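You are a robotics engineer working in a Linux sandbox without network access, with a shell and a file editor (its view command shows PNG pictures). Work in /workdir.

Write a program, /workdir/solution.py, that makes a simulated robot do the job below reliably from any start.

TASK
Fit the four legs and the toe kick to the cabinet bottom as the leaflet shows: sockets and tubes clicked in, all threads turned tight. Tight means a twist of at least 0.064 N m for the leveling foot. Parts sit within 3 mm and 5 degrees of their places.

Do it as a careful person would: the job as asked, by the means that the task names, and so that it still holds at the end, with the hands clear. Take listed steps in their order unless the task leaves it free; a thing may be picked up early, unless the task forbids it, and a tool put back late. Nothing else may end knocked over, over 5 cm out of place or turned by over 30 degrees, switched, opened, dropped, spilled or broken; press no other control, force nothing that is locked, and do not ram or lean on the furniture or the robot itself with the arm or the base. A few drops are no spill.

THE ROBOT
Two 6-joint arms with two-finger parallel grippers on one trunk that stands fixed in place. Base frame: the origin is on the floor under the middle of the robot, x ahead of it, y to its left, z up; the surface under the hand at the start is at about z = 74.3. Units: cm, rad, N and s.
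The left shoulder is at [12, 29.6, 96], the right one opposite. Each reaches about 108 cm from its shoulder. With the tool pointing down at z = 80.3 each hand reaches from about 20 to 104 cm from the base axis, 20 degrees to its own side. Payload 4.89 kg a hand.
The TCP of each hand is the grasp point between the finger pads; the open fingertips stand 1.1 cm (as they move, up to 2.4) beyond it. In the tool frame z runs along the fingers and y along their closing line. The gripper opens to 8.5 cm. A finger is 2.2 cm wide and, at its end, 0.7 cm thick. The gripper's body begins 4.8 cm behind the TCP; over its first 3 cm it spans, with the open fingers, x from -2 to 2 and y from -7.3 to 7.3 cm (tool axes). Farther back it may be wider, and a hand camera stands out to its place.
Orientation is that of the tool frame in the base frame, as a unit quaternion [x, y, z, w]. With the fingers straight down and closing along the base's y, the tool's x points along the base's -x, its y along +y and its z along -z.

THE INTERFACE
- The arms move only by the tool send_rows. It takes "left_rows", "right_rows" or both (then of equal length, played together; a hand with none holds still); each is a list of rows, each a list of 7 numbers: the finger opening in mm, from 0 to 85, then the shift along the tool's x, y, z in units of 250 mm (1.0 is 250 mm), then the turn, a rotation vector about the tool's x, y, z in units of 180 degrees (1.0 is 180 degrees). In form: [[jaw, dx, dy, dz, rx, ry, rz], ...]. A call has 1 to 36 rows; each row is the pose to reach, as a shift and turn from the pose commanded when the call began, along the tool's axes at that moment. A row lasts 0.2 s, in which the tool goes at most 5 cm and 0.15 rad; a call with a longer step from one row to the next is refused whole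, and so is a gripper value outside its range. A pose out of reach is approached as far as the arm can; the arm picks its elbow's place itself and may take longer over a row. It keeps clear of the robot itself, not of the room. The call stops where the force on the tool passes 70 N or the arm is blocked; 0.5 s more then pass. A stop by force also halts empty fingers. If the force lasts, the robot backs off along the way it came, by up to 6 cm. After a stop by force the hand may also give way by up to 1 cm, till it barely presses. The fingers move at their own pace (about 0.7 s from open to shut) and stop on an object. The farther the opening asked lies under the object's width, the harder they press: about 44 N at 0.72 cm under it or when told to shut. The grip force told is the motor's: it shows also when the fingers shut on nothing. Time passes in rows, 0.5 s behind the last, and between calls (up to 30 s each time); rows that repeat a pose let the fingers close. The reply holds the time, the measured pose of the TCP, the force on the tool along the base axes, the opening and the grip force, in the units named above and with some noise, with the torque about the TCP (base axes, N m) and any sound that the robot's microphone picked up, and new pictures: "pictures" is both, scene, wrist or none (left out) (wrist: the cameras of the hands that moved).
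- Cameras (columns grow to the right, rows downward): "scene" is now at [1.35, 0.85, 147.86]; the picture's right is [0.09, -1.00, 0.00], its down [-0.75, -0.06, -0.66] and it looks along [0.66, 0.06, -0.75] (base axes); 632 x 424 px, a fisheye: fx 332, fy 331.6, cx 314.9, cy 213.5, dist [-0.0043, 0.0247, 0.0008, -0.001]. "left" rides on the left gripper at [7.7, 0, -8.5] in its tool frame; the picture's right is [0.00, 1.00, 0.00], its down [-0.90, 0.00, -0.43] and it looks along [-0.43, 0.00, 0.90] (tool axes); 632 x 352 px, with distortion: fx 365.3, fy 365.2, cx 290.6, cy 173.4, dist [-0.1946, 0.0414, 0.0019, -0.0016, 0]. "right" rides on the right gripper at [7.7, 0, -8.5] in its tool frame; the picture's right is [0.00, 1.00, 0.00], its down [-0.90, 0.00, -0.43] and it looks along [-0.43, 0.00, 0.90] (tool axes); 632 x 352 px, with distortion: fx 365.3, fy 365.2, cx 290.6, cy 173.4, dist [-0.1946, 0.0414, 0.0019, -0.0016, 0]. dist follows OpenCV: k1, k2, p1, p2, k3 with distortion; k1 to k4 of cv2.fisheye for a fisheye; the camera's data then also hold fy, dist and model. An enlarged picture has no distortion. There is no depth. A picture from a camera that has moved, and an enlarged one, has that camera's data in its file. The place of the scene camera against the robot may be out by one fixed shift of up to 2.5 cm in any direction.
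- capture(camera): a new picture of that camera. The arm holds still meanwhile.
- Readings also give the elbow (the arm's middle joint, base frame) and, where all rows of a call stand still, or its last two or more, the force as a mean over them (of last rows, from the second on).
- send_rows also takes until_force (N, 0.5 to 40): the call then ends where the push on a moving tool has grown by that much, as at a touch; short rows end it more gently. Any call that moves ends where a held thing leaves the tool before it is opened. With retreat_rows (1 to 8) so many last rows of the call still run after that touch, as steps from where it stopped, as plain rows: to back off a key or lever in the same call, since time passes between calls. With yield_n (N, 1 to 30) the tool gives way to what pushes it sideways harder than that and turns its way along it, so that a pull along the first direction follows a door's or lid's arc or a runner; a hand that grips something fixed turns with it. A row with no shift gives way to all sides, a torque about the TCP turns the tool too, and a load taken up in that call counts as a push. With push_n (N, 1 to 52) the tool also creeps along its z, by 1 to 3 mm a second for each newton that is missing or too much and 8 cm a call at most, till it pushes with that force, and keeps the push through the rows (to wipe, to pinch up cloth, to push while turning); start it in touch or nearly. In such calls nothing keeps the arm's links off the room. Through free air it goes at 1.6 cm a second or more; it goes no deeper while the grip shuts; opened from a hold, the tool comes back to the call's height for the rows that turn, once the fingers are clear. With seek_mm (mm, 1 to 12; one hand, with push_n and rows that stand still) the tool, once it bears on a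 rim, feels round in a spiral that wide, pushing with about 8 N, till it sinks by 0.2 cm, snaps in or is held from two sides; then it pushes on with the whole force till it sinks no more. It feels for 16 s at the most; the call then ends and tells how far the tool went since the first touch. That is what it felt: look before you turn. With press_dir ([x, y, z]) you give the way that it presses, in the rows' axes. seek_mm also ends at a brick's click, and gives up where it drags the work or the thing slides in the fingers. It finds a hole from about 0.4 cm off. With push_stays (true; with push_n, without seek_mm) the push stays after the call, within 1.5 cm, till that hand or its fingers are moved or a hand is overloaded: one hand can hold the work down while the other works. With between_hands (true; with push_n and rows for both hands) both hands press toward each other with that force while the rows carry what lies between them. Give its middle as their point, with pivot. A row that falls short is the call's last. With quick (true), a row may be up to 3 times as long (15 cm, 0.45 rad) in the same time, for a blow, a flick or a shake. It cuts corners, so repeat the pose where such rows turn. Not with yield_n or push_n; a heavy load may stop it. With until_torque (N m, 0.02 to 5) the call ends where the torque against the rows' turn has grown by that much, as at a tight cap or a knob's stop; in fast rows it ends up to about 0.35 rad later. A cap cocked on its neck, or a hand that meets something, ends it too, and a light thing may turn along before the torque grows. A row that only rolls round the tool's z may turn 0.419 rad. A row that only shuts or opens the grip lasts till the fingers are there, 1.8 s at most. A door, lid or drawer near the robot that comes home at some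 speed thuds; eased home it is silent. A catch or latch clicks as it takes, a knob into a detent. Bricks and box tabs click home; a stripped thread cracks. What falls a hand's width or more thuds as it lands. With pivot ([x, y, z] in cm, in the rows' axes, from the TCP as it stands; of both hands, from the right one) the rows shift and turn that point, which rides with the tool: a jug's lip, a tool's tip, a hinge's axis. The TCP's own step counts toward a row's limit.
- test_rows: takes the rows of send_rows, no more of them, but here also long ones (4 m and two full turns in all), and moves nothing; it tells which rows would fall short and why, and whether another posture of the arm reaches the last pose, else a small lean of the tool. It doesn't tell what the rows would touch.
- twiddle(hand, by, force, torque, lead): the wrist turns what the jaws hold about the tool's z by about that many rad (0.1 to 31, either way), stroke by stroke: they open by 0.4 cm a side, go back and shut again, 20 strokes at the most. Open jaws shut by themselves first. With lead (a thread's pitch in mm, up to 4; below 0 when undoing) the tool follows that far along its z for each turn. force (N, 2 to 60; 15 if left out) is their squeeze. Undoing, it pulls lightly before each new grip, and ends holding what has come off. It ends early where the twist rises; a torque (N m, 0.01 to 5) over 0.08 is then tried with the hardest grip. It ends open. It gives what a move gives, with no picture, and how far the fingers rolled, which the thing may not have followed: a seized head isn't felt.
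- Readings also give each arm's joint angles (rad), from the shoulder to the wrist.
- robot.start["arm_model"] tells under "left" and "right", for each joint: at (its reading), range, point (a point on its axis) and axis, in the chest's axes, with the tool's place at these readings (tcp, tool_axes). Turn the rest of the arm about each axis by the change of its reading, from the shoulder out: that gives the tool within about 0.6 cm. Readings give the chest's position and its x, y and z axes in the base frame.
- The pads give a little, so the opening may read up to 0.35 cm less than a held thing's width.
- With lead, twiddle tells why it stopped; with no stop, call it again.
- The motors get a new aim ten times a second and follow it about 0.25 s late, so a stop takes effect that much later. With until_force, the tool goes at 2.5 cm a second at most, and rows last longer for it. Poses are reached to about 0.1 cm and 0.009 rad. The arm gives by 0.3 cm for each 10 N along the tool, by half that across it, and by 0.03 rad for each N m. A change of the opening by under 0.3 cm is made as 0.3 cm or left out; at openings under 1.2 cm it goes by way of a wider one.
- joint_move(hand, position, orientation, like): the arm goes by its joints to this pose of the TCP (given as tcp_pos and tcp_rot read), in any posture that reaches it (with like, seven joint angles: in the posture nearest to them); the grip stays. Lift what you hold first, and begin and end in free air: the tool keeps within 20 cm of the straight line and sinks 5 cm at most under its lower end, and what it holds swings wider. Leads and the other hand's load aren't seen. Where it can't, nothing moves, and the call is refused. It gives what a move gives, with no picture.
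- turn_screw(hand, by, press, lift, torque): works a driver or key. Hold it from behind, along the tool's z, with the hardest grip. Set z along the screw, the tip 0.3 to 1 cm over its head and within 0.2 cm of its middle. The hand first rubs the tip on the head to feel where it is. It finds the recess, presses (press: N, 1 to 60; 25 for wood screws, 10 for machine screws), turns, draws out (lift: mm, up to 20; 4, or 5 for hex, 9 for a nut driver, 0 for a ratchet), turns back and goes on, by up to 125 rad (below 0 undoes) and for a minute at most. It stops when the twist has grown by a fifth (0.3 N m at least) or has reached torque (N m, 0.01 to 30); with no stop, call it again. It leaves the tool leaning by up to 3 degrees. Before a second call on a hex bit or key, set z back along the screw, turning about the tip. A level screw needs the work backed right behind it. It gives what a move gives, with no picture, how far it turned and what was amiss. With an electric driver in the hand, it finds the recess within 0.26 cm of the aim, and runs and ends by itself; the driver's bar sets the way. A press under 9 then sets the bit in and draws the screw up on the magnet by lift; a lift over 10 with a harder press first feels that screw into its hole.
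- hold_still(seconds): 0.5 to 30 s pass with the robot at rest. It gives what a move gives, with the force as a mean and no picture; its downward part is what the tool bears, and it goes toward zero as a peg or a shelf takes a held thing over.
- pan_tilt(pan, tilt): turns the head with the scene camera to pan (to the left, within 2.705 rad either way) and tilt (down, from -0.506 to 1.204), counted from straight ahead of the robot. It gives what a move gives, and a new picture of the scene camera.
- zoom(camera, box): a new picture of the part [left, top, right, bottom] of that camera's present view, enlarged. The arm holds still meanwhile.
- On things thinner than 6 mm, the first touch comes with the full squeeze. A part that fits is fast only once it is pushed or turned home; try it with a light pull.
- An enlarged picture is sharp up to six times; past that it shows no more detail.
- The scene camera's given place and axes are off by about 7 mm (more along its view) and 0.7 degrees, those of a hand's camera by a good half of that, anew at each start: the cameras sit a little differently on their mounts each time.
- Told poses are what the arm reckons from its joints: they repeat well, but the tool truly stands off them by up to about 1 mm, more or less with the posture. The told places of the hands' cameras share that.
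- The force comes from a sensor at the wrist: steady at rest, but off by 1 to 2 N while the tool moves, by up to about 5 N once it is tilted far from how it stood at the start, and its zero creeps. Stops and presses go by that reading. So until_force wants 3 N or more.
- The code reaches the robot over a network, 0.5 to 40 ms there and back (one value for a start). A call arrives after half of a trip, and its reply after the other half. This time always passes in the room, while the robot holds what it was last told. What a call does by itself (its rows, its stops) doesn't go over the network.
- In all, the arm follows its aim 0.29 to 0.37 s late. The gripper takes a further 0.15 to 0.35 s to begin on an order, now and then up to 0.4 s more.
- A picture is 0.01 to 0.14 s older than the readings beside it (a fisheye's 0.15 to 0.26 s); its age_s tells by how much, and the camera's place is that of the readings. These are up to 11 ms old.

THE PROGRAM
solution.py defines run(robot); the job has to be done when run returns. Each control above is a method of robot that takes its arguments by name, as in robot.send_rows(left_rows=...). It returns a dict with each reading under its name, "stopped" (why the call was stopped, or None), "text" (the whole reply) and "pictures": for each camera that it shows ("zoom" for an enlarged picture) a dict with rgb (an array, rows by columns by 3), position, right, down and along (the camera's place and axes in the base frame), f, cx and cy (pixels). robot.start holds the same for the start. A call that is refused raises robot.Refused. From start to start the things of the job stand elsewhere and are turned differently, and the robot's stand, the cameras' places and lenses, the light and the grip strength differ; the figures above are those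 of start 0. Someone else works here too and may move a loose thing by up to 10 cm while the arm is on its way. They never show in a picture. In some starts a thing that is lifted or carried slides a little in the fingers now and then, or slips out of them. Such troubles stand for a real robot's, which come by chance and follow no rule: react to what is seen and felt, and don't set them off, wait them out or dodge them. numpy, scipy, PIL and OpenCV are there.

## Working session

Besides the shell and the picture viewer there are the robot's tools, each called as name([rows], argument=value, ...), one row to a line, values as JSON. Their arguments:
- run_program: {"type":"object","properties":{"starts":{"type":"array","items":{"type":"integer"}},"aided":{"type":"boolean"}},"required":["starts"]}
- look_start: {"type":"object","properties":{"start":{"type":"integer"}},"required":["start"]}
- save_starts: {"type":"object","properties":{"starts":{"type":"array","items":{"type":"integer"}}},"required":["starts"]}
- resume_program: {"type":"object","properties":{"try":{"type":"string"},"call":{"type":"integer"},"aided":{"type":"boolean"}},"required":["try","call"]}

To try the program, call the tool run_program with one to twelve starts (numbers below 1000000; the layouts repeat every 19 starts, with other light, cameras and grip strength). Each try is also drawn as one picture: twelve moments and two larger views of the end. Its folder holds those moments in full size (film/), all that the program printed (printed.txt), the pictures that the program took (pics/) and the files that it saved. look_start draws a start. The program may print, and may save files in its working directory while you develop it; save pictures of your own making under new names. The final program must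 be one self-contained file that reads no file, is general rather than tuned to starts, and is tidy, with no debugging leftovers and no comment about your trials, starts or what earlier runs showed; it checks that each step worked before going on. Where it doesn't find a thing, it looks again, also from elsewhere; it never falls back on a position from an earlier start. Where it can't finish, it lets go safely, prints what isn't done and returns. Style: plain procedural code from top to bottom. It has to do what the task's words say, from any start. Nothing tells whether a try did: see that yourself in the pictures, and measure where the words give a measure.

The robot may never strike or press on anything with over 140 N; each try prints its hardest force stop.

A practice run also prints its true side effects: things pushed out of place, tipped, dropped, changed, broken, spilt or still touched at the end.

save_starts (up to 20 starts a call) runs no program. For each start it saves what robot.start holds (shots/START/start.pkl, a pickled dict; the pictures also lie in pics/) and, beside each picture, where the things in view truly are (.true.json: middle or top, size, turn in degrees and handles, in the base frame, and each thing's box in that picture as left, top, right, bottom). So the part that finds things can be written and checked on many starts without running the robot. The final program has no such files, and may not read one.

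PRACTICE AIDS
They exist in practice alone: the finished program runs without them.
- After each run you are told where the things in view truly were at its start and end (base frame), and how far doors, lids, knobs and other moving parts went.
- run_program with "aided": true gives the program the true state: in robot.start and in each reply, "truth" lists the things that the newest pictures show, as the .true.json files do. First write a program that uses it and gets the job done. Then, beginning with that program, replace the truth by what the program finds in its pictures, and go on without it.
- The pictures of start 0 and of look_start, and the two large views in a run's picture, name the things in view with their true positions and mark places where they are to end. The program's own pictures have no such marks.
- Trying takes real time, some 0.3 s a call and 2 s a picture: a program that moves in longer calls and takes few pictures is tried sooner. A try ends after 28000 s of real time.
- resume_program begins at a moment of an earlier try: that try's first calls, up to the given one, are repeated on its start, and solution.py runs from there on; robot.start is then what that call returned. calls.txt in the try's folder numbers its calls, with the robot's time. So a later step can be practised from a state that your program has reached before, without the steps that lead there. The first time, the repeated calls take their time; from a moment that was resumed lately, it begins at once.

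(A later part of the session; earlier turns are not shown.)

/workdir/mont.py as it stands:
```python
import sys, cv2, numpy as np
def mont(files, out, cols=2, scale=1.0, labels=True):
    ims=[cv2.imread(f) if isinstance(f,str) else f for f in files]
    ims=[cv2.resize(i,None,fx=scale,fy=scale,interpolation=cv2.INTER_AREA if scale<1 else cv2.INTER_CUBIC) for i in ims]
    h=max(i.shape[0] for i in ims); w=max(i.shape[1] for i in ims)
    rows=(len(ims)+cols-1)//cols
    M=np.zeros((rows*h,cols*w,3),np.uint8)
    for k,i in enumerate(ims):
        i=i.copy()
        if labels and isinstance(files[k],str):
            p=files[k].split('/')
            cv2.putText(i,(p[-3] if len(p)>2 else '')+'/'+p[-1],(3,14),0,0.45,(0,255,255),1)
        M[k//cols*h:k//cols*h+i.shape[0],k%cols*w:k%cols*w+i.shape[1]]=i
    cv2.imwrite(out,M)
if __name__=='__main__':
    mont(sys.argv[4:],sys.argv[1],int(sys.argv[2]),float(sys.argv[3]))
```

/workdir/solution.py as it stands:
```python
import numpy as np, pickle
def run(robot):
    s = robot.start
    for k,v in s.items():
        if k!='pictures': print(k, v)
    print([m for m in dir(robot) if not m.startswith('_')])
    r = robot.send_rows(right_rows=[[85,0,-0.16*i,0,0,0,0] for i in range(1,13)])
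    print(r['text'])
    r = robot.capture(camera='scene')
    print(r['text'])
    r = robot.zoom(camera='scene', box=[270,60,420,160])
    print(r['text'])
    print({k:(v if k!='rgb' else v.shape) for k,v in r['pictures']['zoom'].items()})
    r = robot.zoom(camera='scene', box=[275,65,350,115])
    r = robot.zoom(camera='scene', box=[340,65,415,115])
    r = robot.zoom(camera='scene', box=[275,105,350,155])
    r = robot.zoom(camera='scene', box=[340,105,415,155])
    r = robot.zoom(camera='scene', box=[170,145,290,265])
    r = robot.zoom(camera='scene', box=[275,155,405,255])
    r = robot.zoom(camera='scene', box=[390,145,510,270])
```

View /workdir/tmp/a.png

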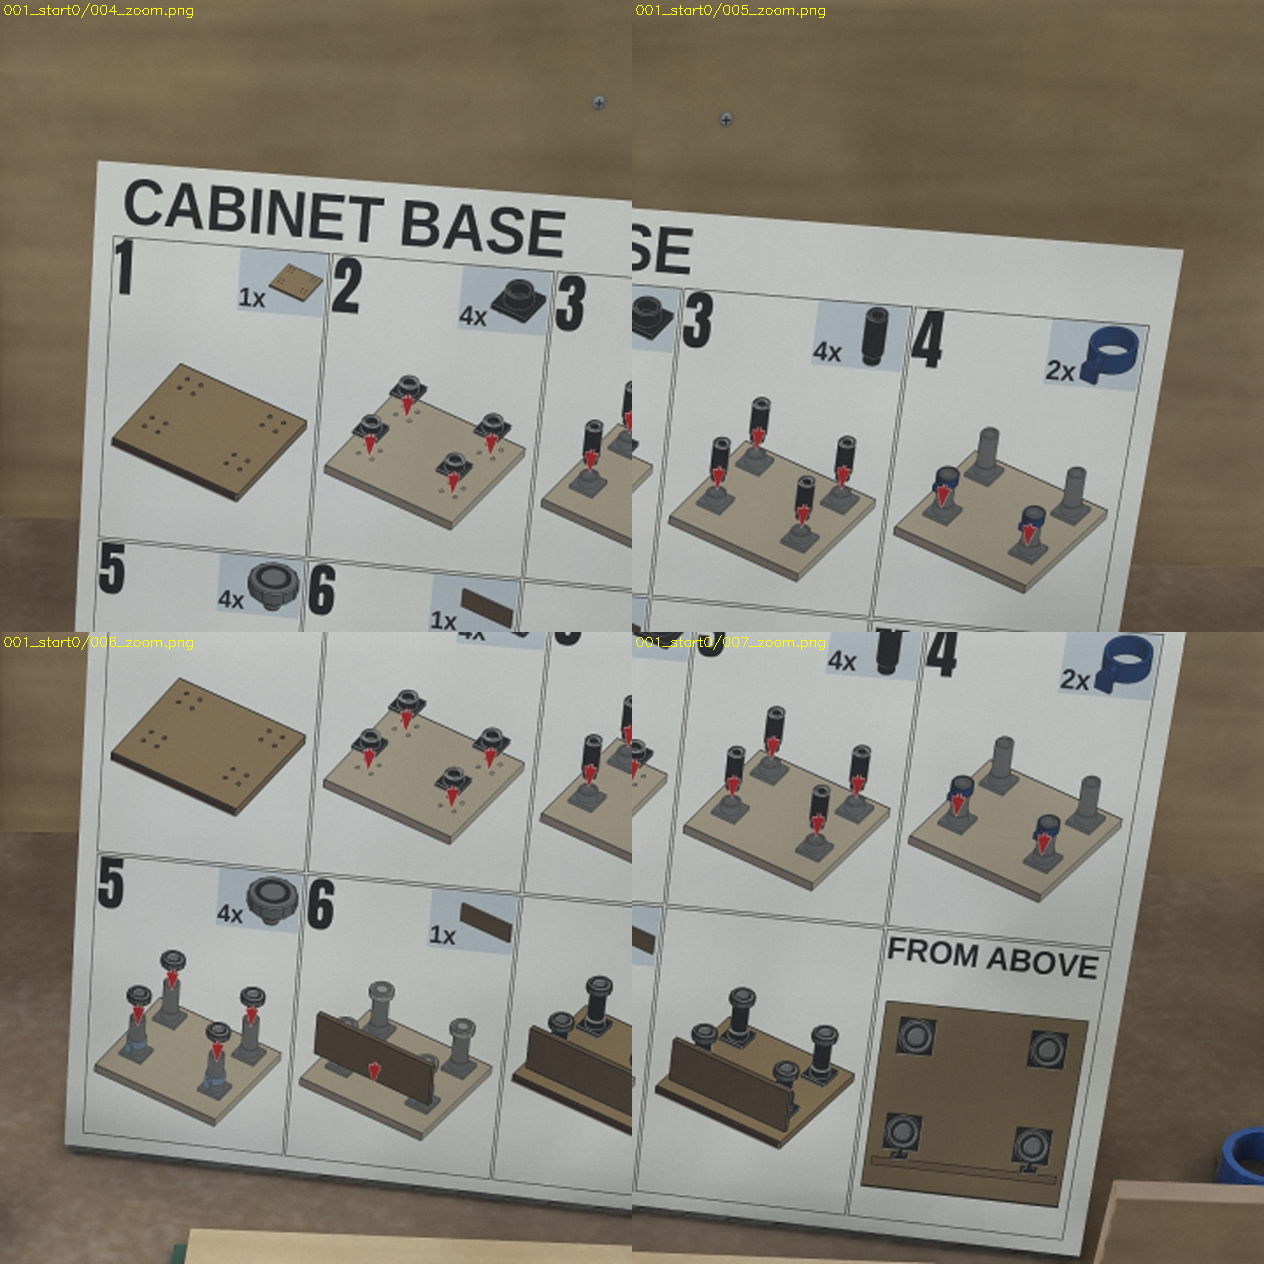

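View /workdir/tmp/b.png

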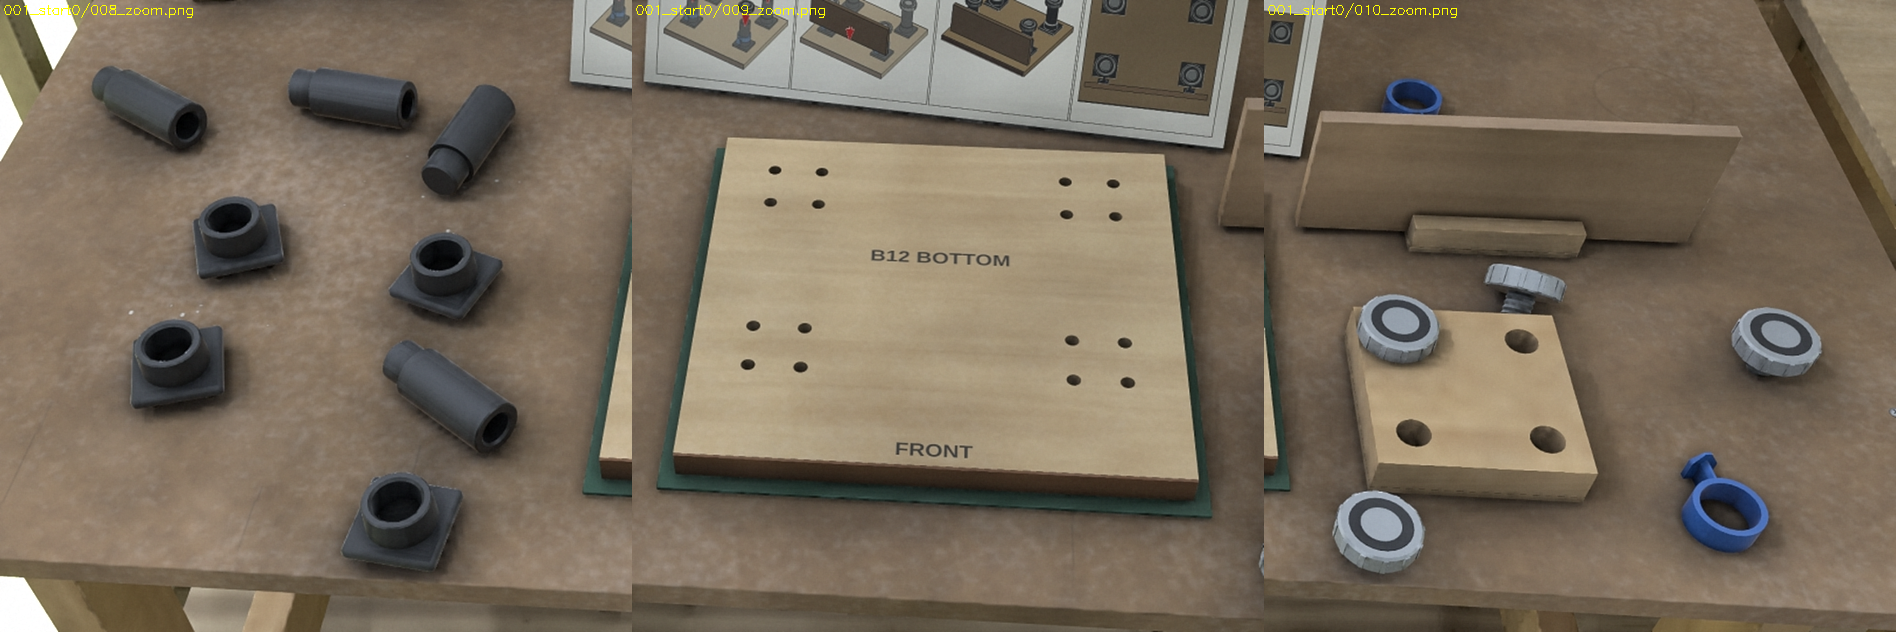

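```bash
cd /workdir; python3 mont.py tmp/a.png 3 1 shots/{1,2,3,4,5,6,7,8,9}/pics/000_scene.png; python3 mont.py tmp/b.png 3 1 shots/{10,11,12,13,14,15,16,17,18}/pics/000_scene.png
python3 - <<'EOF'
import json,pickle
for s in range(19):
    th={}
    for c in ['scene','left','right']:
        for t in json.load(open(f'shots/{s}/pics/000_{c}.true.json'))['things']:
            th[(t['name'],tuple(t['centre']))]=t
    st=pickle.load(open(f'shots/{s}/start.pkl','rb'))
    print('start',s, st['left_tcp_pos'], st['right_tcp_pos'], st['head pan, tilt'], st['chest position'], st['pictures']['scene']['position'])
    for n in ['cabinet bottom panel','toe kick board','toe kick clip','leg socket','leg tube','leveling foot']:
        L=[t for k,t in th.items() if k[0]==n]
        print('   ',n,L[0]['size'] if L else None,' '.join(f"{t['centre']}y{t['yaw']:.0f}t{t['tilt']}" for t in L))
    o=[k for k in th if k[0] not in ['cabinet bottom panel','toe kick board','toe kick clip','leg socket','leg tube','leveling foot']]
    if o: print(o)
EOF
```

```text
start 0 [56.08, 51.17, 105.58] [55.88, -4.97, 104.86] [0.086, 0.853] [0.01, -0.01, 96.0] [  1.35   0.85 147.86]
    cabinet bottom panel [30.0, 28.0, 1.8] [71.5, 1.0, 75.2]y-90t0
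    toe kick board [28.0, 2.2, 10.0] [81.4, -31.5, 79.5]y-90t0
    toe kick clip [4.3, 5.9, 2.3] [56.7, -41.0, 75.2]y98t0 [93.8, -28.0, 75.2]y-83t0
    leg socket [5.4, 5.4, 3.5] [53.0, 26.5, 75.8]y173t0 [63.6, 42.7, 75.8]y107t0 [72.1, 27.9, 75.8]y-110t0 [74.6, 42.2, 75.8]y-69t0
    leg tube [3.4, 3.4, 8.6] [87.4, 52.4, 75.7]y60t90 [62.2, 25.8, 75.7]y54t90 [84.8, 29.0, 75.7]y165t90 [89.1, 38.1, 75.7]y80t90
    leveling foot [5.1, 5.1, 3.5] [52.0, -19.3, 75.7]y-60t0 [68.9, -47.4, 75.7]y-60t0 [67.6, -22.4, 76.7]y-90t0 [72.9, -31.9, 75.7]y-35t49
start 1 [45.3, 45.61, 100.36] [55.99, -2.86, 106.36] [0.213, 0.846] [-0.01, -0.01, 96.01] [  1.21   2.12 147.93]
    cabinet bottom panel [30.0, 28.0, 1.8] [71.5, 11.0, 75.2]y-90t0
    toe kick board [28.0, 2.2, 10.0] [81.4, -21.5, 79.5]y-90t0
    toe kick clip [4.3, 5.9, 2.3] [60.3, -34.5, 75.2]y168t0 [74.0, -38.9, 75.2]y-94t0
    leg socket [5.4, 5.4, 3.5] [67.0, 34.5, 75.8]y85t0 [55.9, 48.2, 75.8]y15t0 [64.3, 46.9, 75.8]y82t0 [78.4, 57.1, 75.8]y-162t0
    leg tube [3.4, 3.4, 8.6] [51.8, 22.3, 75.7]y145t90 [78.7, 44.4, 75.7]y-78t90 [65.5, 62.5, 75.7]y-177t90 [93.7, 47.8, 75.7]y-165t90
    leveling foot [5.1, 5.1, 3.5] [52.9, -3.2, 75.7]y10t0 [56.2, -25.6, 75.7]y-8t50 [90.7, -16.3, 75.7]y30t0 [75.0, -11.6, 75.7]y-1t0
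start 2 [51.98, 50.62, 102.92] [55.91, -4.56, 101.81] [0.307, 0.997] [-0.01, -0.0, 96.01] [ -0.23   2.66 146.51]
    cabinet bottom panel [30.0, 28.0, 1.8] [61.5, 6.0, 75.2]y-90t0
    toe kick board [28.0, 2.2, 10.0] [71.4, -26.5, 79.5]y-90t0
    toe kick clip [4.3, 5.9, 2.3] [42.3, -31.0, 75.2]y-142t0 [63.4, -44.8, 75.2]y142t0
    leg socket [5.4, 5.4, 3.5] [47.9, 28.3, 75.8]y9t0 [60.9, 27.9, 75.8]y164t0 [69.7, 34.8, 75.8]y-99t0 [53.9, 51.4, 75.8]y-172t0
    leg tube [3.4, 3.4, 8.6] [45.4, 38.7, 75.7]y-96t90 [78.8, 34.5, 75.7]y0t90 [79.7, 45.3, 75.7]y131t90 [68.8, 47.8, 75.7]y-171t90
    leveling foot [5.1, 5.1, 3.5] [45.7, -44.3, 75.7]y-25t0 [43.0, -20.2, 75.7]y-98t0 [80.7, -22.1, 75.7]y32t0 [65.7, -26.0, 75.7]y-165t0
start 3 [49.08, 48.51, 107.51] [55.94, 3.73, 99.89] [0.22, 0.883] [-0.0, -0.0, 96.0] [  0.91   2.12 147.56]
    cabinet bottom panel [30.0, 28.0, 1.8] [66.5, 16.0, 75.2]y-90t0
    toe kick board [28.0, 2.2, 10.0] [76.4, -16.5, 79.5]y-90t0
    toe kick clip [4.3, 5.9, 2.3] [51.4, -32.1, 75.2]y152t0 [69.2, -32.1, 75.2]y-108t0
    leg socket [5.4, 5.4, 3.5] [75.5, 39.3, 75.8]y-176t0 [52.3, 55.8, 75.8]y-18t0 [67.5, 55.5, 75.8]y121t0 [67.0, 38.2, 75.8]y4t0
    leg tube [3.4, 3.4, 8.6] [82.7, 50.5, 75.7]y-71t90 [84.9, 18.8, 75.7]y70t90 [72.0, 67.6, 75.7]y115t90 [55.8, 45.9, 75.7]y-28t90
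    leveling foot [5.1, 5.1, 3.5] [60.1, -31.0, 75.7]y47t0 [50.7, -19.5, 75.7]y-173t49 [87.5, -16.8, 75.7]y-95t0 [67.5, -17.9, 75.7]y134t50
start 4 [48.06, 52.68, 107.54] [56.02, 2.46, 98.82] [0.197, 0.798] [-0.0, 0.01, 95.99] [  1.58   2.04 148.42]
    cabinet bottom panel [30.0, 28.0, 1.8] [76.5, 16.0, 75.2]y-90t0
    toe kick board [28.0, 2.2, 10.0] [86.4, -16.5, 79.5]y-90t0
    toe kick clip [4.3, 5.9, 2.3] [79.7, -18.9, 75.2]y47t0 [78.9, -30.8, 75.2]y145t0
    leg socket [5.4, 5.4, 3.5] [85.5, 44.4, 75.8]y4t0 [71.3, 67.7, 75.8]y-169t0 [98.0, 51.7, 75.8]y170t0 [76.8, 47.5, 75.8]y-82t0
    leg tube [3.4, 3.4, 8.6] [82.9, 37.9, 75.7]y1t90 [70.3, 59.5, 75.7]y11t90 [94.9, 40.2, 75.7]y-29t90 [66.1, 46.1, 75.7]y31t90
    leveling foot [5.1, 5.1, 3.5] [78.9, -7.8, 76.5]y87t90 [58.4, -21.9, 75.7]y18t0 [70.0, -23.8, 75.7]y-177t0 [68.4, -37.5, 75.7]y-67t0
start 5 [55.9, 54.49, 103.26] [56.02, -2.99, 99.91] [-0.178, 1.105] [0.01, 0.02, 96.0] [ -0.96  -1.37 145.62]
    cabinet bottom panel [30.0, 28.0, 1.8] [66.5, 11.0, 75.2]y-90t0
    toe kick board [28.0, 2.2, 10.0] [76.4, -21.5, 79.5]y-90t0
    toe kick clip [4.3, 5.9, 2.3] [47.9, -22.9, 75.2]y-166t0 [61.4, -40.9, 75.2]y-141t0
    leg socket [5.4, 5.4, 3.5] [70.6, 63.5, 75.8]y79t0 [65.8, 32.7, 75.8]y107t0 [80.6, 52.8, 75.8]y-139t0 [84.6, 41.6, 75.8]y35t0
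    leg tube [3.4, 3.4, 8.6] [52.1, 37.4, 75.7]y29t90 [84.8, 12.7, 75.7]y78t90 [85.2, 30.3, 75.7]y-75t90 [53.3, 47.5, 75.7]y-131t90
    leveling foot [5.1, 5.1, 3.5] [50.2, -38.4, 75.7]y-121t0 [70.0, -39.3, 75.7]y-11t0 [70.2, -16.9, 75.7]y34t0 [86.4, -27.1, 75.7]y-175t0
start 6 [63.75, 36.65, 104.96] [55.52, -7.61, 108.87] [0.054, 0.777] [0.01, 0.01, 96.01] [  1.92   0.57 148.66]
    cabinet bottom panel [30.0, 28.0, 1.8] [76.5, 1.0, 75.2]y-90t0
    toe kick board [28.0, 2.2, 10.0] [86.4, -31.5, 79.5]y-90t0
    toe kick clip [4.3, 5.9, 2.3] [69.8, -39.9, 75.2]y-42t0
    leg socket [5.4, 5.4, 3.5] [76.8, 49.5, 75.8]y151t0 [108.6, 25.2, 75.8]y-156t0 [68.2, 22.2, 75.8]y-166t0 [74.4, 35.8, 75.8]y49t0
    leg tube [3.4, 3.4, 8.6] [85.7, 40.3, 75.7]y-66t90 [95.7, 24.7, 75.7]y34t90 [84.1, 29.4, 75.7]y56t90 [63.0, 41.3, 75.7]y75t90
    leveling foot [5.1, 5.1, 3.5] [60.0, -23.1, 75.7]y100t49 [78.6, -21.2, 75.7]y27t0 [93.4, -22.1, 75.7]y121t0 [78.9, -32.4, 75.7]y-168t0
start 7 [52.01, 32.16, 98.22] [55.2, -9.74, 107.33] [-0.014, 0.752] [-0.0, 0.01, 96.0] [  2.09  -0.15 148.9 ]
    cabinet bottom panel [30.0, 28.0, 1.8] [81.5, 1.0, 75.2]y-90t0
    toe kick board [28.0, 2.2, 10.0] [91.4, -31.5, 79.5]y-90t0
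    toe kick clip [4.3, 5.9, 2.3] [76.8, -46.0, 75.2]y175t0 [85.5, -34.1, 75.2]y-164t0
    leg socket [5.4, 5.4, 3.5] [73.9, 22.9, 75.8]y50t0 [75.2, 31.9, 75.8]y-105t0 [85.7, 39.6, 75.8]y-27t0 [100.6, 47.8, 75.8]y168t0
    leg tube [3.4, 3.4, 8.6] [85.5, 30.5, 75.7]y17t90 [84.7, 22.9, 75.7]y-157t90 [104.6, 23.2, 75.7]y119t90 [68.9, 44.2, 75.7]y-128t90
    leveling foot [5.1, 5.1, 3.5] [63.8, -20.6, 75.7]y-30t0 [85.2, -26.0, 75.7]y-164t0 [71.0, -18.0, 75.7]y-175t49 [64.3, -35.9, 76.5]y138t90
start 8 [54.11, 45.6, 107.03] [56.07, 2.06, 102.78] [0.18, 0.812] [-0.0, -0.0, 96.01] [  1.52   1.84 148.28]
    cabinet bottom panel [30.0, 28.0, 1.8] [76.5, 16.0, 75.2]y-90t0
    toe kick board [28.0, 2.2, 10.0] [86.4, -16.5, 79.5]y-90t0
    toe kick clip [4.3, 5.9, 2.3] [86.4, -36.9, 75.2]y109t0 [76.0, -36.3, 75.2]y177t0
    leg socket [5.4, 5.4, 3.5] [83.4, 63.9, 75.8]y-149t0 [68.3, 49.8, 75.8]y76t0 [68.8, 37.8, 75.8]y24t0 [95.1, 45.1, 75.8]y-50t0
    leg tube [3.4, 3.4, 8.6] [95.7, 19.7, 75.7]y62t90 [59.1, 31.8, 75.7]y60t90 [78.9, 47.8, 75.7]y-40t90 [85.1, 39.8, 75.7]y40t90
    leveling foot [5.1, 5.1, 3.5] [64.4, -7.4, 76.7]y-90t0 [66.2, -20.2, 75.7]y27t49 [80.3, -5.7, 75.7]y-29t0 [95.1, -6.8, 75.7]y125t0
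start 9 [55.64, 56.52, 106.99] [56.0, -2.56, 99.51] [0.262, 0.824] [0.01, 0.01, 96.0] [  1.25   2.65 148.17]
    cabinet bottom panel [30.0, 28.0, 1.8] [81.5, 16.0, 75.2]y-90t0
    toe kick board [28.0, 2.2, 10.0] [91.4, -16.5, 79.5]y-90t0
    toe kick clip [4.3, 5.9, 2.3] [65.8, -23.9, 75.2]y88t0 [68.6, -35.1, 75.2]y24t0
    leg socket [5.4, 5.4, 3.5] [67.6, 63.5, 75.8]y99t0 [69.6, 53.1, 75.8]y-96t0 [88.3, 52.4, 75.8]y164t0 [103.1, 38.6, 75.8]y91t0
    leg tube [3.4, 3.4, 8.6] [67.0, 40.1, 75.7]y-10t90 [77.1, 66.1, 75.7]y-159t90 [80.4, 39.6, 75.7]y107t90 [105.6, 55.6, 75.7]y83t90
    leveling foot [5.1, 5.1, 3.5] [69.4, -7.4, 76.7]y-90t0 [78.2, -22.7, 75.7]y-76t0 [61.8, 1.2, 75.7]y71t0 [83.9, -10.6, 75.7]y64t0
start 10 [56.11, 36.62, 102.0] [62.68, -15.89, 107.75] [-0.059, 0.766] [-0.01, 0.0, 95.99] [  1.99  -0.63 148.77]
    cabinet bottom panel [30.0, 28.0, 1.8] [81.5, -4.0, 75.2]y-90t0
    toe kick board [28.0, 2.2, 10.0] [91.4, -36.5, 79.5]y-90t0
    toe kick clip [4.3, 5.9, 2.3] [78.8, -48.2, 75.2]y89t0
    leg socket [5.4, 5.4, 3.5] [72.0, 21.9, 75.8]y11t0 [75.3, 39.8, 75.8]y172t0 [63.5, 8.2, 75.8]y88t0 [93.6, 17.4, 75.8]y-55t0
    leg tube [3.4, 3.4, 8.6] [79.8, 23.5, 75.7]y77t90 [84.2, 39.9, 75.7]y-72t90 [81.1, 14.2, 75.7]y-13t90 [100.7, 21.4, 75.7]y70t90
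    leveling foot [5.1, 5.1, 3.5] [69.8, -42.8, 75.7]y88t0 [103.6, -28.4, 75.7]y159t0 [85.2, -25.1, 75.7]y19t0 [72.7, -56.2, 75.7]y54t0
start 11 [42.85, 46.13, 102.72] [55.84, 4.62, 104.33] [0.133, 0.85] [-0.01, 0.0, 96.02] [  1.32   1.33 147.91]
    cabinet bottom panel [30.0, 28.0, 1.8] [66.5, 11.0, 75.2]y-90t0
    toe kick board [28.0, 2.2, 10.0] [76.4, -21.5, 79.5]y-90t0
    toe kick clip [4.3, 5.9, 2.3] [65.7, -28.3, 75.2]y-80t0
    leg socket [5.4, 5.4, 3.5] [79.4, 35.8, 75.8]y85t0 [56.7, 44.9, 75.8]y132t0 [63.4, 57.3, 75.8]y-165t0 [78.7, 60.8, 75.8]y92t0
    leg tube [3.4, 3.4, 8.6] [56.6, 34.2, 75.7]y115t90 [85.2, 13.8, 75.7]y-123t90 [86.1, 51.4, 75.7]y29t90 [72.6, 48.9, 75.7]y86t90
    leveling foot [5.1, 5.1, 3.5] [55.6, -30.1, 75.7]y-112t0 [70.2, -11.4, 75.7]y179t0 [69.2, -38.3, 75.7]y162t0 [58.0, -40.9, 75.7]y34t0
start 12 [53.81, 39.39, 107.76] [61.28, -10.17, 99.2] [-0.098, 0.983] [0.0, 0.02, 96.01] [  0.28  -0.87 146.65]
    cabinet bottom panel [30.0, 28.0, 1.8] [81.5, 1.0, 75.2]y-90t0
    toe kick board [28.0, 2.2, 10.0] [91.4, -31.5, 79.5]y-90t0
    toe kick clip [4.3, 5.9, 2.3] [75.6, -41.2, 75.2]y96t0 [97.7, -21.8, 75.2]y-155t0
    leg socket [5.4, 5.4, 3.5] [79.8, 48.8, 75.8]y-58t0 [65.9, 29.2, 75.8]y21t0 [75.0, 22.8, 75.8]y92t0 [98.5, 34.3, 75.8]y168t0
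    leg tube [3.4, 3.4, 8.6] [85.3, 25.5, 75.7]y-32t90 [75.7, 34.5, 75.7]y-21t90 [100.9, 16.3, 75.7]y112t90 [87.2, 37.7, 75.7]y53t90
    leveling foot [5.1, 5.1, 3.5] [61.5, -13.3, 75.7]y-126t0 [64.7, -28.9, 75.7]y-32t50 [81.9, -21.4, 75.7]y-84t50 [82.2, -51.8, 75.7]y175t0
start 13 [42.62, 53.91, 101.47] [56.01, 2.28, 98.68] [0.421, 1.148] [0.0, 0.01, 95.99] [ -1.92   3.   145.29]
    cabinet bottom panel [30.0, 28.0, 1.8] [61.5, 16.0, 75.2]y-90t0
    toe kick board [28.0, 2.2, 10.0] [71.4, -16.5, 79.5]y-90t0
    toe kick clip [4.3, 5.9, 2.3] [51.1, -35.2, 75.2]y176t0 [77.8, -9.1, 75.2]y-157t0
    leg socket [5.4, 5.4, 3.5] [52.2, 47.2, 75.8]y165t0 [48.5, 37.3, 75.8]y-93t0 [56.6, 58.7, 75.8]y91t0 [66.4, 69.4, 75.8]y100t0
    leg tube [3.4, 3.4, 8.6] [80.0, 39.7, 75.7]y62t90 [46.1, 60.8, 75.7]y-96t90 [85.7, 52.9, 75.7]y-119t90 [71.3, 49.8, 75.7]y85t90
    leveling foot [5.1, 5.1, 3.5] [62.7, -31.6, 75.7]y21t0 [65.7, -18.8, 75.7]y-67t0 [60.6, -2.5, 75.7]y-13t50 [49.2, -23.4, 75.7]y-53t0
start 14 [51.95, 40.92, 107.53] [55.11, -10.23, 100.96] [-0.223, 0.881] [0.0, -0.02, 96.01] [  0.92  -2.16 147.59]
    cabinet bottom panel [30.0, 28.0, 1.8] [66.5, 6.0, 75.2]y-90t0
    toe kick board [28.0, 2.2, 10.0] [76.4, -26.5, 79.5]y-90t0
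    toe kick clip [4.3, 5.9, 2.3] [63.7, -46.5, 75.2]y-84t0 [50.1, -34.2, 75.2]y54t0
    leg socket [5.4, 5.4, 3.5] [55.1, 36.9, 75.8]y-1t0 [70.3, 43.4, 75.8]y-154t0 [89.3, 37.2, 75.8]y82t0 [80.5, 31.6, 75.8]y95t0
    leg tube [3.4, 3.4, 8.6] [69.6, 33.6, 75.7]y-73t90 [84.5, 44.9, 75.7]y-54t90 [74.2, 57.0, 75.7]y-86t90 [84.2, 51.3, 75.7]y2t90
    leveling foot [5.1, 5.1, 3.5] [52.1, -13.0, 75.7]y-13t49 [83.1, -30.3, 75.7]y-20t0 [68.4, -16.2, 75.7]y69t0 [64.3, -29.9, 75.7]y159t49
start 15 [54.37, 45.41, 104.77] [55.83, -4.91, 106.01] [-0.232, 0.557] [0.01, 0.0, 96.0] [  2.86  -2.71 151.11]
    cabinet bottom panel [30.0, 28.0, 1.8] [66.5, 6.0, 75.2]y-90t0
    toe kick board [28.0, 2.2, 10.0] [76.4, -26.5, 79.5]y-90t0
    toe kick clip [4.3, 5.9, 2.3] [67.2, -47.1, 75.2]y-68t0 [49.7, -39.1, 75.2]y44t0
    leg socket [5.4, 5.4, 3.5] [68.2, 35.4, 75.8]y71t0 [48.1, 30.6, 75.8]y0t0 [84.5, 57.3, 75.8]y132t0 [83.5, 39.2, 75.8]y173t0
    leg tube [3.4, 3.4, 8.6] [73.6, 46.0, 75.7]y58t90 [56.3, 32.1, 75.7]y-148t90 [73.1, 27.6, 75.7]y170t90 [52.5, 45.4, 75.7]y-142t90
    leveling foot [5.1, 5.1, 3.5] [49.3, -18.7, 75.7]y80t0 [59.3, -33.9, 75.7]y-127t0 [70.3, -17.0, 75.7]y-161t0 [69.4, -26.0, 75.7]y-23t0
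start 16 [46.36, 57.55, 108.87] [56.02, -0.95, 100.89] [0.012, 0.972] [0.01, 0.0, 96.02] [4.1000e-01 1.1000e-01 1.4675e+02]
    cabinet bottom panel [30.0, 28.0, 1.8] [71.5, 16.0, 75.2]y-90t0
    toe kick board [28.0, 2.2, 10.0] [81.4, -16.5, 79.5]y-90t0
    toe kick clip [4.3, 5.9, 2.3] [56.7, -22.6, 75.2]y86t0 [72.4, -19.9, 75.2]y149t0
    leg socket [5.4, 5.4, 3.5] [90.6, 35.5, 75.8]y174t0 [86.9, 45.7, 75.8]y43t0 [89.5, 63.1, 75.8]y135t0 [61.4, 59.1, 75.8]y113t0
    leg tube [3.4, 3.4, 8.6] [91.9, 15.3, 75.7]y-86t90 [76.2, 41.9, 75.7]y102t90 [57.5, 48.2, 75.7]y-128t90 [68.1, 40.0, 75.7]y-52t90
    leveling foot [5.1, 5.1, 3.5] [72.4, -6.4, 75.7]y-42t50 [59.8, -35.7, 75.7]y8t0 [92.3, -10.5, 75.7]y86t0 [92.5, 0.8, 75.7]y121t0
start 17 [60.83, 47.79, 104.0] [54.71, -12.38, 100.9] [-0.332, 0.974] [-0.02, 0.0, 95.99] [-1.0000e-01 -2.9300e+00  1.4672e+02]
    cabinet bottom panel [30.0, 28.0, 1.8] [71.5, 1.0, 75.2]y-90t0
    toe kick board [28.0, 2.2, 10.0] [81.4, -31.5, 79.5]y-90t0
    toe kick clip [4.3, 5.9, 2.3] [72.6, -45.2, 75.2]y-132t0
    leg socket [5.4, 5.4, 3.5] [72.7, 33.6, 75.8]y-78t0 [57.5, 25.1, 75.8]y31t0 [60.4, 43.7, 75.8]y-79t0 [71.5, 22.7, 75.8]y-73t0
    leg tube [3.4, 3.4, 8.6] [69.6, 47.6, 75.7]y-92t90 [87.0, 25.2, 75.7]y51t90 [77.7, 43.7, 75.7]y-129t90 [94.4, 37.6, 75.7]y54t90
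    leveling foot [5.1, 5.1, 3.5] [61.0, -34.9, 75.7]y77t49 [52.1, -33.0, 75.7]y69t0 [60.9, -46.3, 75.7]y-1t0
start 18 [44.57, 43.29, 100.53] [56.06, -0.26, 107.21] [0.112, 0.866] [0.0, -0.0, 95.98] [  1.22   1.1  147.74]
    cabinet bottom panel [30.0, 28.0, 1.8] [66.5, 11.0, 75.2]y-90t0
    toe kick board [28.0, 2.2, 10.0] [76.4, -21.5, 79.5]y-90t0
    toe kick clip [4.3, 5.9, 2.3] [50.4, -40.8, 75.2]y19t0 [69.7, -32.4, 75.2]y12t0
    leg socket [5.4, 5.4, 3.5] [67.5, 32.5, 75.8]y-154t0 [67.6, 45.2, 75.8]y3t0 [86.9, 59.0, 75.8]y148t0 [56.6, 55.5, 75.8]y-1t0
    leg tube [3.4, 3.4, 8.6] [79.8, 35.1, 75.7]y-15t90 [47.2, 41.2, 75.7]y123t90 [57.6, 41.7, 75.7]y135t90 [90.3, 45.4, 75.7]y8t90
    leveling foot [5.1, 5.1, 3.5] [59.3, -8.1, 75.7]y74t50 [54.4, -20.6, 76.7]y-90t0 [69.7, -24.5, 75.7]y-11t0 [83.3, -18.6, 75.7]y6t0
```

View /workdir/tmp/a.png

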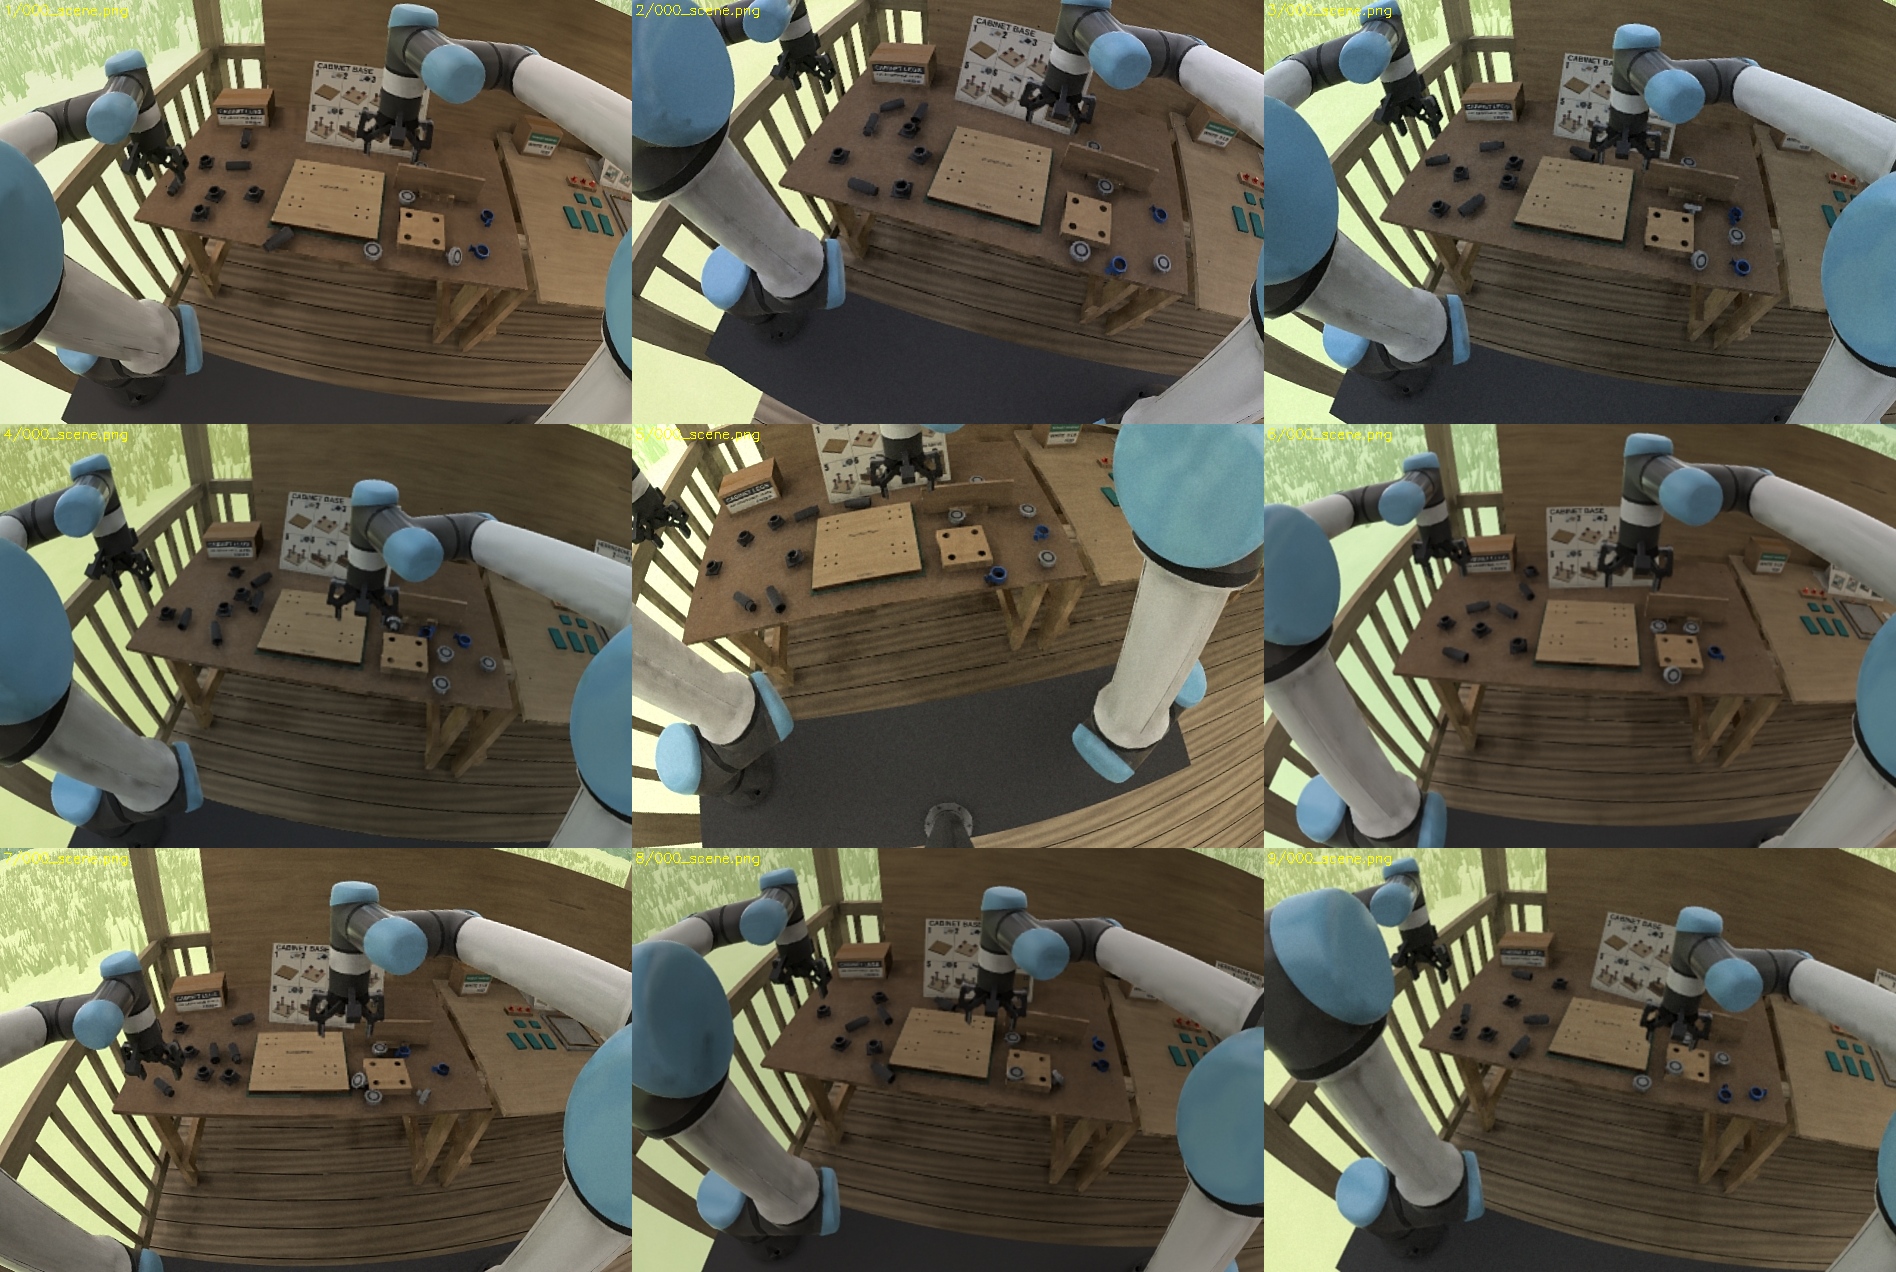

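View /workdir/tmp/b.png

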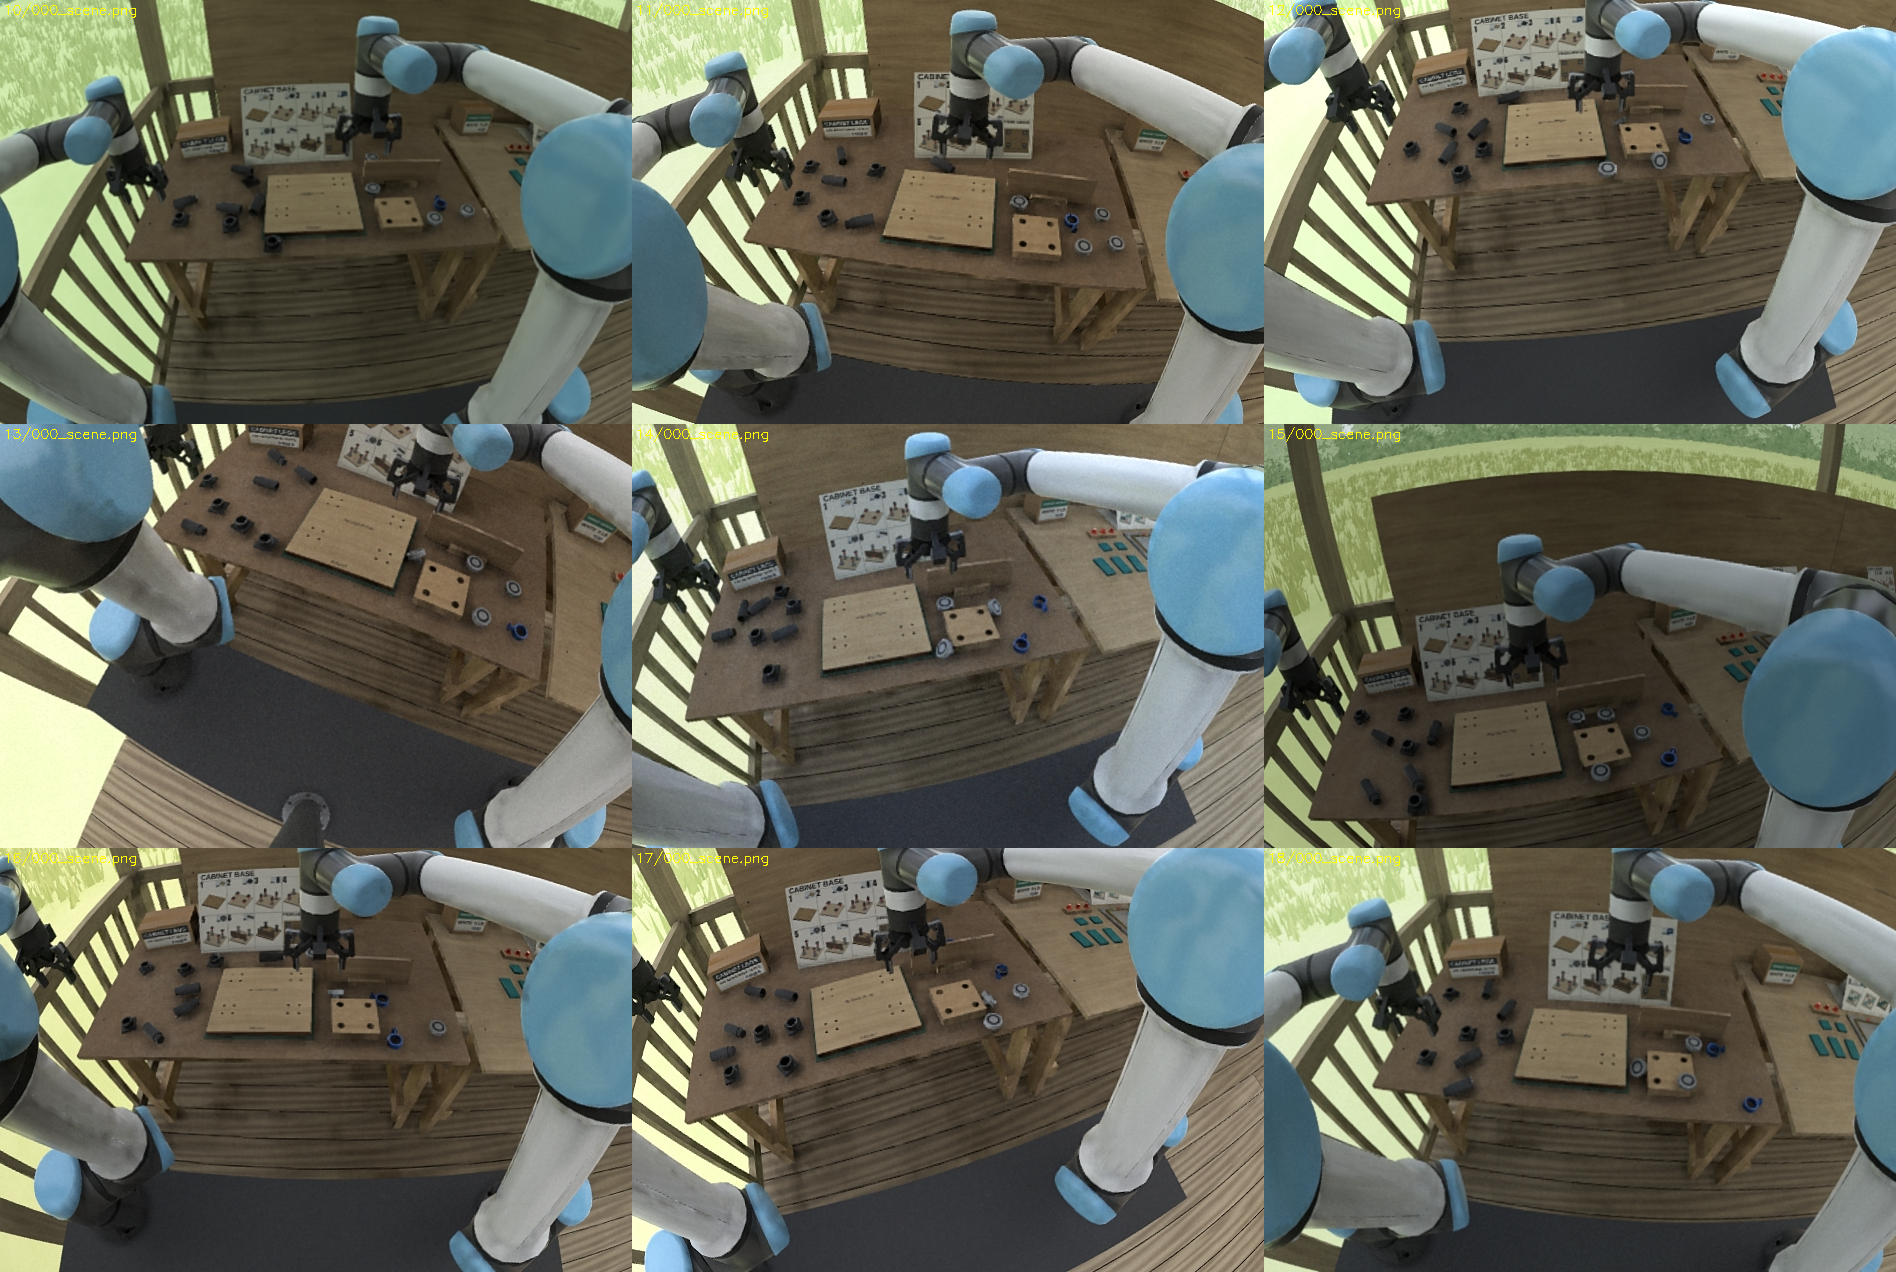

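```bash
cd /workdir; cat > base0.py <<'EOF'
import math, pickle, time
import numpy as np, cv2
from scipy.spatial.transform import Rotation as Rot

S = {}
def pose(p, R):
    T = np.eye(4); T[:3,:3]=R; T[:3,3]=p; return T
def rot(axis, a):
    axis=np.asarray(axis,float)
    return Rot.from_rotvec(axis/np.linalg.norm(axis)*a).as_matrix()
DOWN = np.diag([-1.,1.,-1.])
def tool_rot(yaw=0., tilt=0.):
    # yaw: heading of camera->tcp direction; tilt>0: fingers point outward along heading
    return rot([0,0,1],yaw) @ rot([0,1,0],-tilt) @ DOWN
def tcp(hand):
    r=S['r']; return pose(r[hand+'_tcp_pos'], Rot.from_quat(r[hand+'_tcp_rot']).as_matrix())
def call(name, **kw):
    r=getattr(S['robot'],name)(**kw)
    if 'left_tcp_pos' in r: S['r']=r
    if 'truth' in r and r['truth']: S['truth']=r['truth']
    return r
def begin(robot):
    S['robot']=robot; S['r']=robot.start; S['jaw']={h:robot.start[h+'_width']*10 for h in ('left','right')}
    S['truth']=robot.start.get('truth')
def row(A,B,jaw):
    D=np.linalg.inv(A)@B
    return [float(jaw)]+[float(v) for v in D[:3,3]/25]+[float(v) for v in Rot.from_matrix(D[:3,:3]).as_rotvec()/math.pi]
def between(A,B,step=4.0,turn=0.13):
    w=Rot.from_matrix(A[:3,:3].T@B[:3,:3]).as_rotvec()
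    n=max(1,math.ceil(max(np.linalg.norm(B[:3,3]-A[:3,3])/step,np.linalg.norm(w)/turn)))
    return [pose(A[:3,3]+(B[:3,3]-A[:3,3])*k/n, A[:3,:3]@Rot.from_rotvec(w*k/n).as_matrix()) for k in range(1,n+1)]
def move(hand, *goals, jaw=None, step=4.0, turn=0.13, hold=1, **kw):
    if jaw is not None: S['jaw'][hand]=jaw
    A=tcp(hand); P=[]; last=A
    for g in goals:
        P+=between(last,g,step,turn); last=g
    P+=[last]*hold
    while P:
        part,P=P[:22],P[22:]
        r=call('send_rows',**{hand+'_rows':[row(A,p,S['jaw'][hand]) for p in part]},**kw)
        if r['stopped']:
            print('stopped',r['stopped']); break
        A=part[-1]
    return r
def rel(hand, d, w=(0,0,0), n=1, jaw=None, **kw):
    if jaw is not None: S['jaw'][hand]=jaw
    A=tcp(hand); B=pose(A[:3,3]+np.array(d,float), Rot.from_rotvec(w).as_matrix()@A[:3,:3])
    wv=np.array(w,float)
    rows=[row(A,pose(A[:3,3]+np.array(d,float)*k/n, Rot.from_rotvec(wv*k/n).as_matrix()@A[:3,:3]),S['jaw'][hand]) for k in range(1,n+1)]
    return call('send_rows',**{hand+'_rows':rows},**kw)
def grip(hand,jaw,n=2):
    S['jaw'][hand]=jaw
    return call('send_rows',**{hand+'_rows':[[jaw,0,0,0,0,0,0]]*n})
def show(hand,tag=''):
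    r=S['r']
    extra=[l for l in r['text'].split('\n') if not l.startswith(('left','right','chest','head','time_s'))]
    print(tag,'t',r['time_s'],r[hand+'_tcp_pos'],r[hand+'_tcp_rot'],'F',r[hand+'_ft_force'],'T',r[hand+'_torque'],'w',r[hand+'_width'],'g',r[hand+'_gripper_force'],r['stopped'],extra)
CAM=np.array([7.7,0,-8.5]); LOOK=np.array([-0.432,0,0.902])
def view_pose(point, dist, yaw=0., tilt=0.):
    R=tool_rot(yaw,tilt)
    return pose(np.array(point,float)-R@(CAM+LOOK*dist),R)
def truth(name):
    return [t for t in S['truth'] if t['name']==name]
EOF
cat > e1.py <<'EOF'
def run(robot):
    begin(robot)
    T0=list(S['truth'])
    def z(h,s=110):
        call('zoom',camera=h,box=[290-s,173-s,290+s,173+s])
    def look(h,p,d,yaw,tilt,s=80):
        G=view_pose(p,d,yaw,tilt); move(h,G); 
        E=np.linalg.inv(G)@tcp(h); print('err',E[:3,3].round(2),Rot.from_matrix(E[:3,:3]).as_rotvec().round(4)); show(h)
        z(h,s)
    look('left',[53,26.5,76],22,0,-0.447)
    look('left',[53,26.5,76],24,0,0.5)
    look('left',[62.2,25.8,76],22,0,-0.447,100)
    look('left',[62.2,25.8,76],24,0.9,0.4,100)
    move('left',pose([50,50,105],tool_rot()))
    look('right',[56.7,-41,75.2],22,0,-0.447)
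    look('right',[56.7,-41,75.2],24,0,0.5)
    look('right',[52,-19.3,75.7],24,0,0.5)
    look('right',[72.9,-31.9,75.7],30,0,-0.447)
    move('right',pose([70,-31,105],tool_rot()))
    look('right',[81.4,-21,84],22,0,-0.5,120)
    look('right',[81.4,-42,84],22,0,-0.5,120)
    look('right',[81.4,-31.5,80],34,0,-0.8,170)
    call('capture',camera='right')
    move('right',pose([70,-10,105],tool_rot()))
    look('right',[71.5,1,76],40,0,-0.447,170)
    call('capture',camera='right')
EOF
cat base0.py e1.py > solution.py
```

```text
(no output)
```

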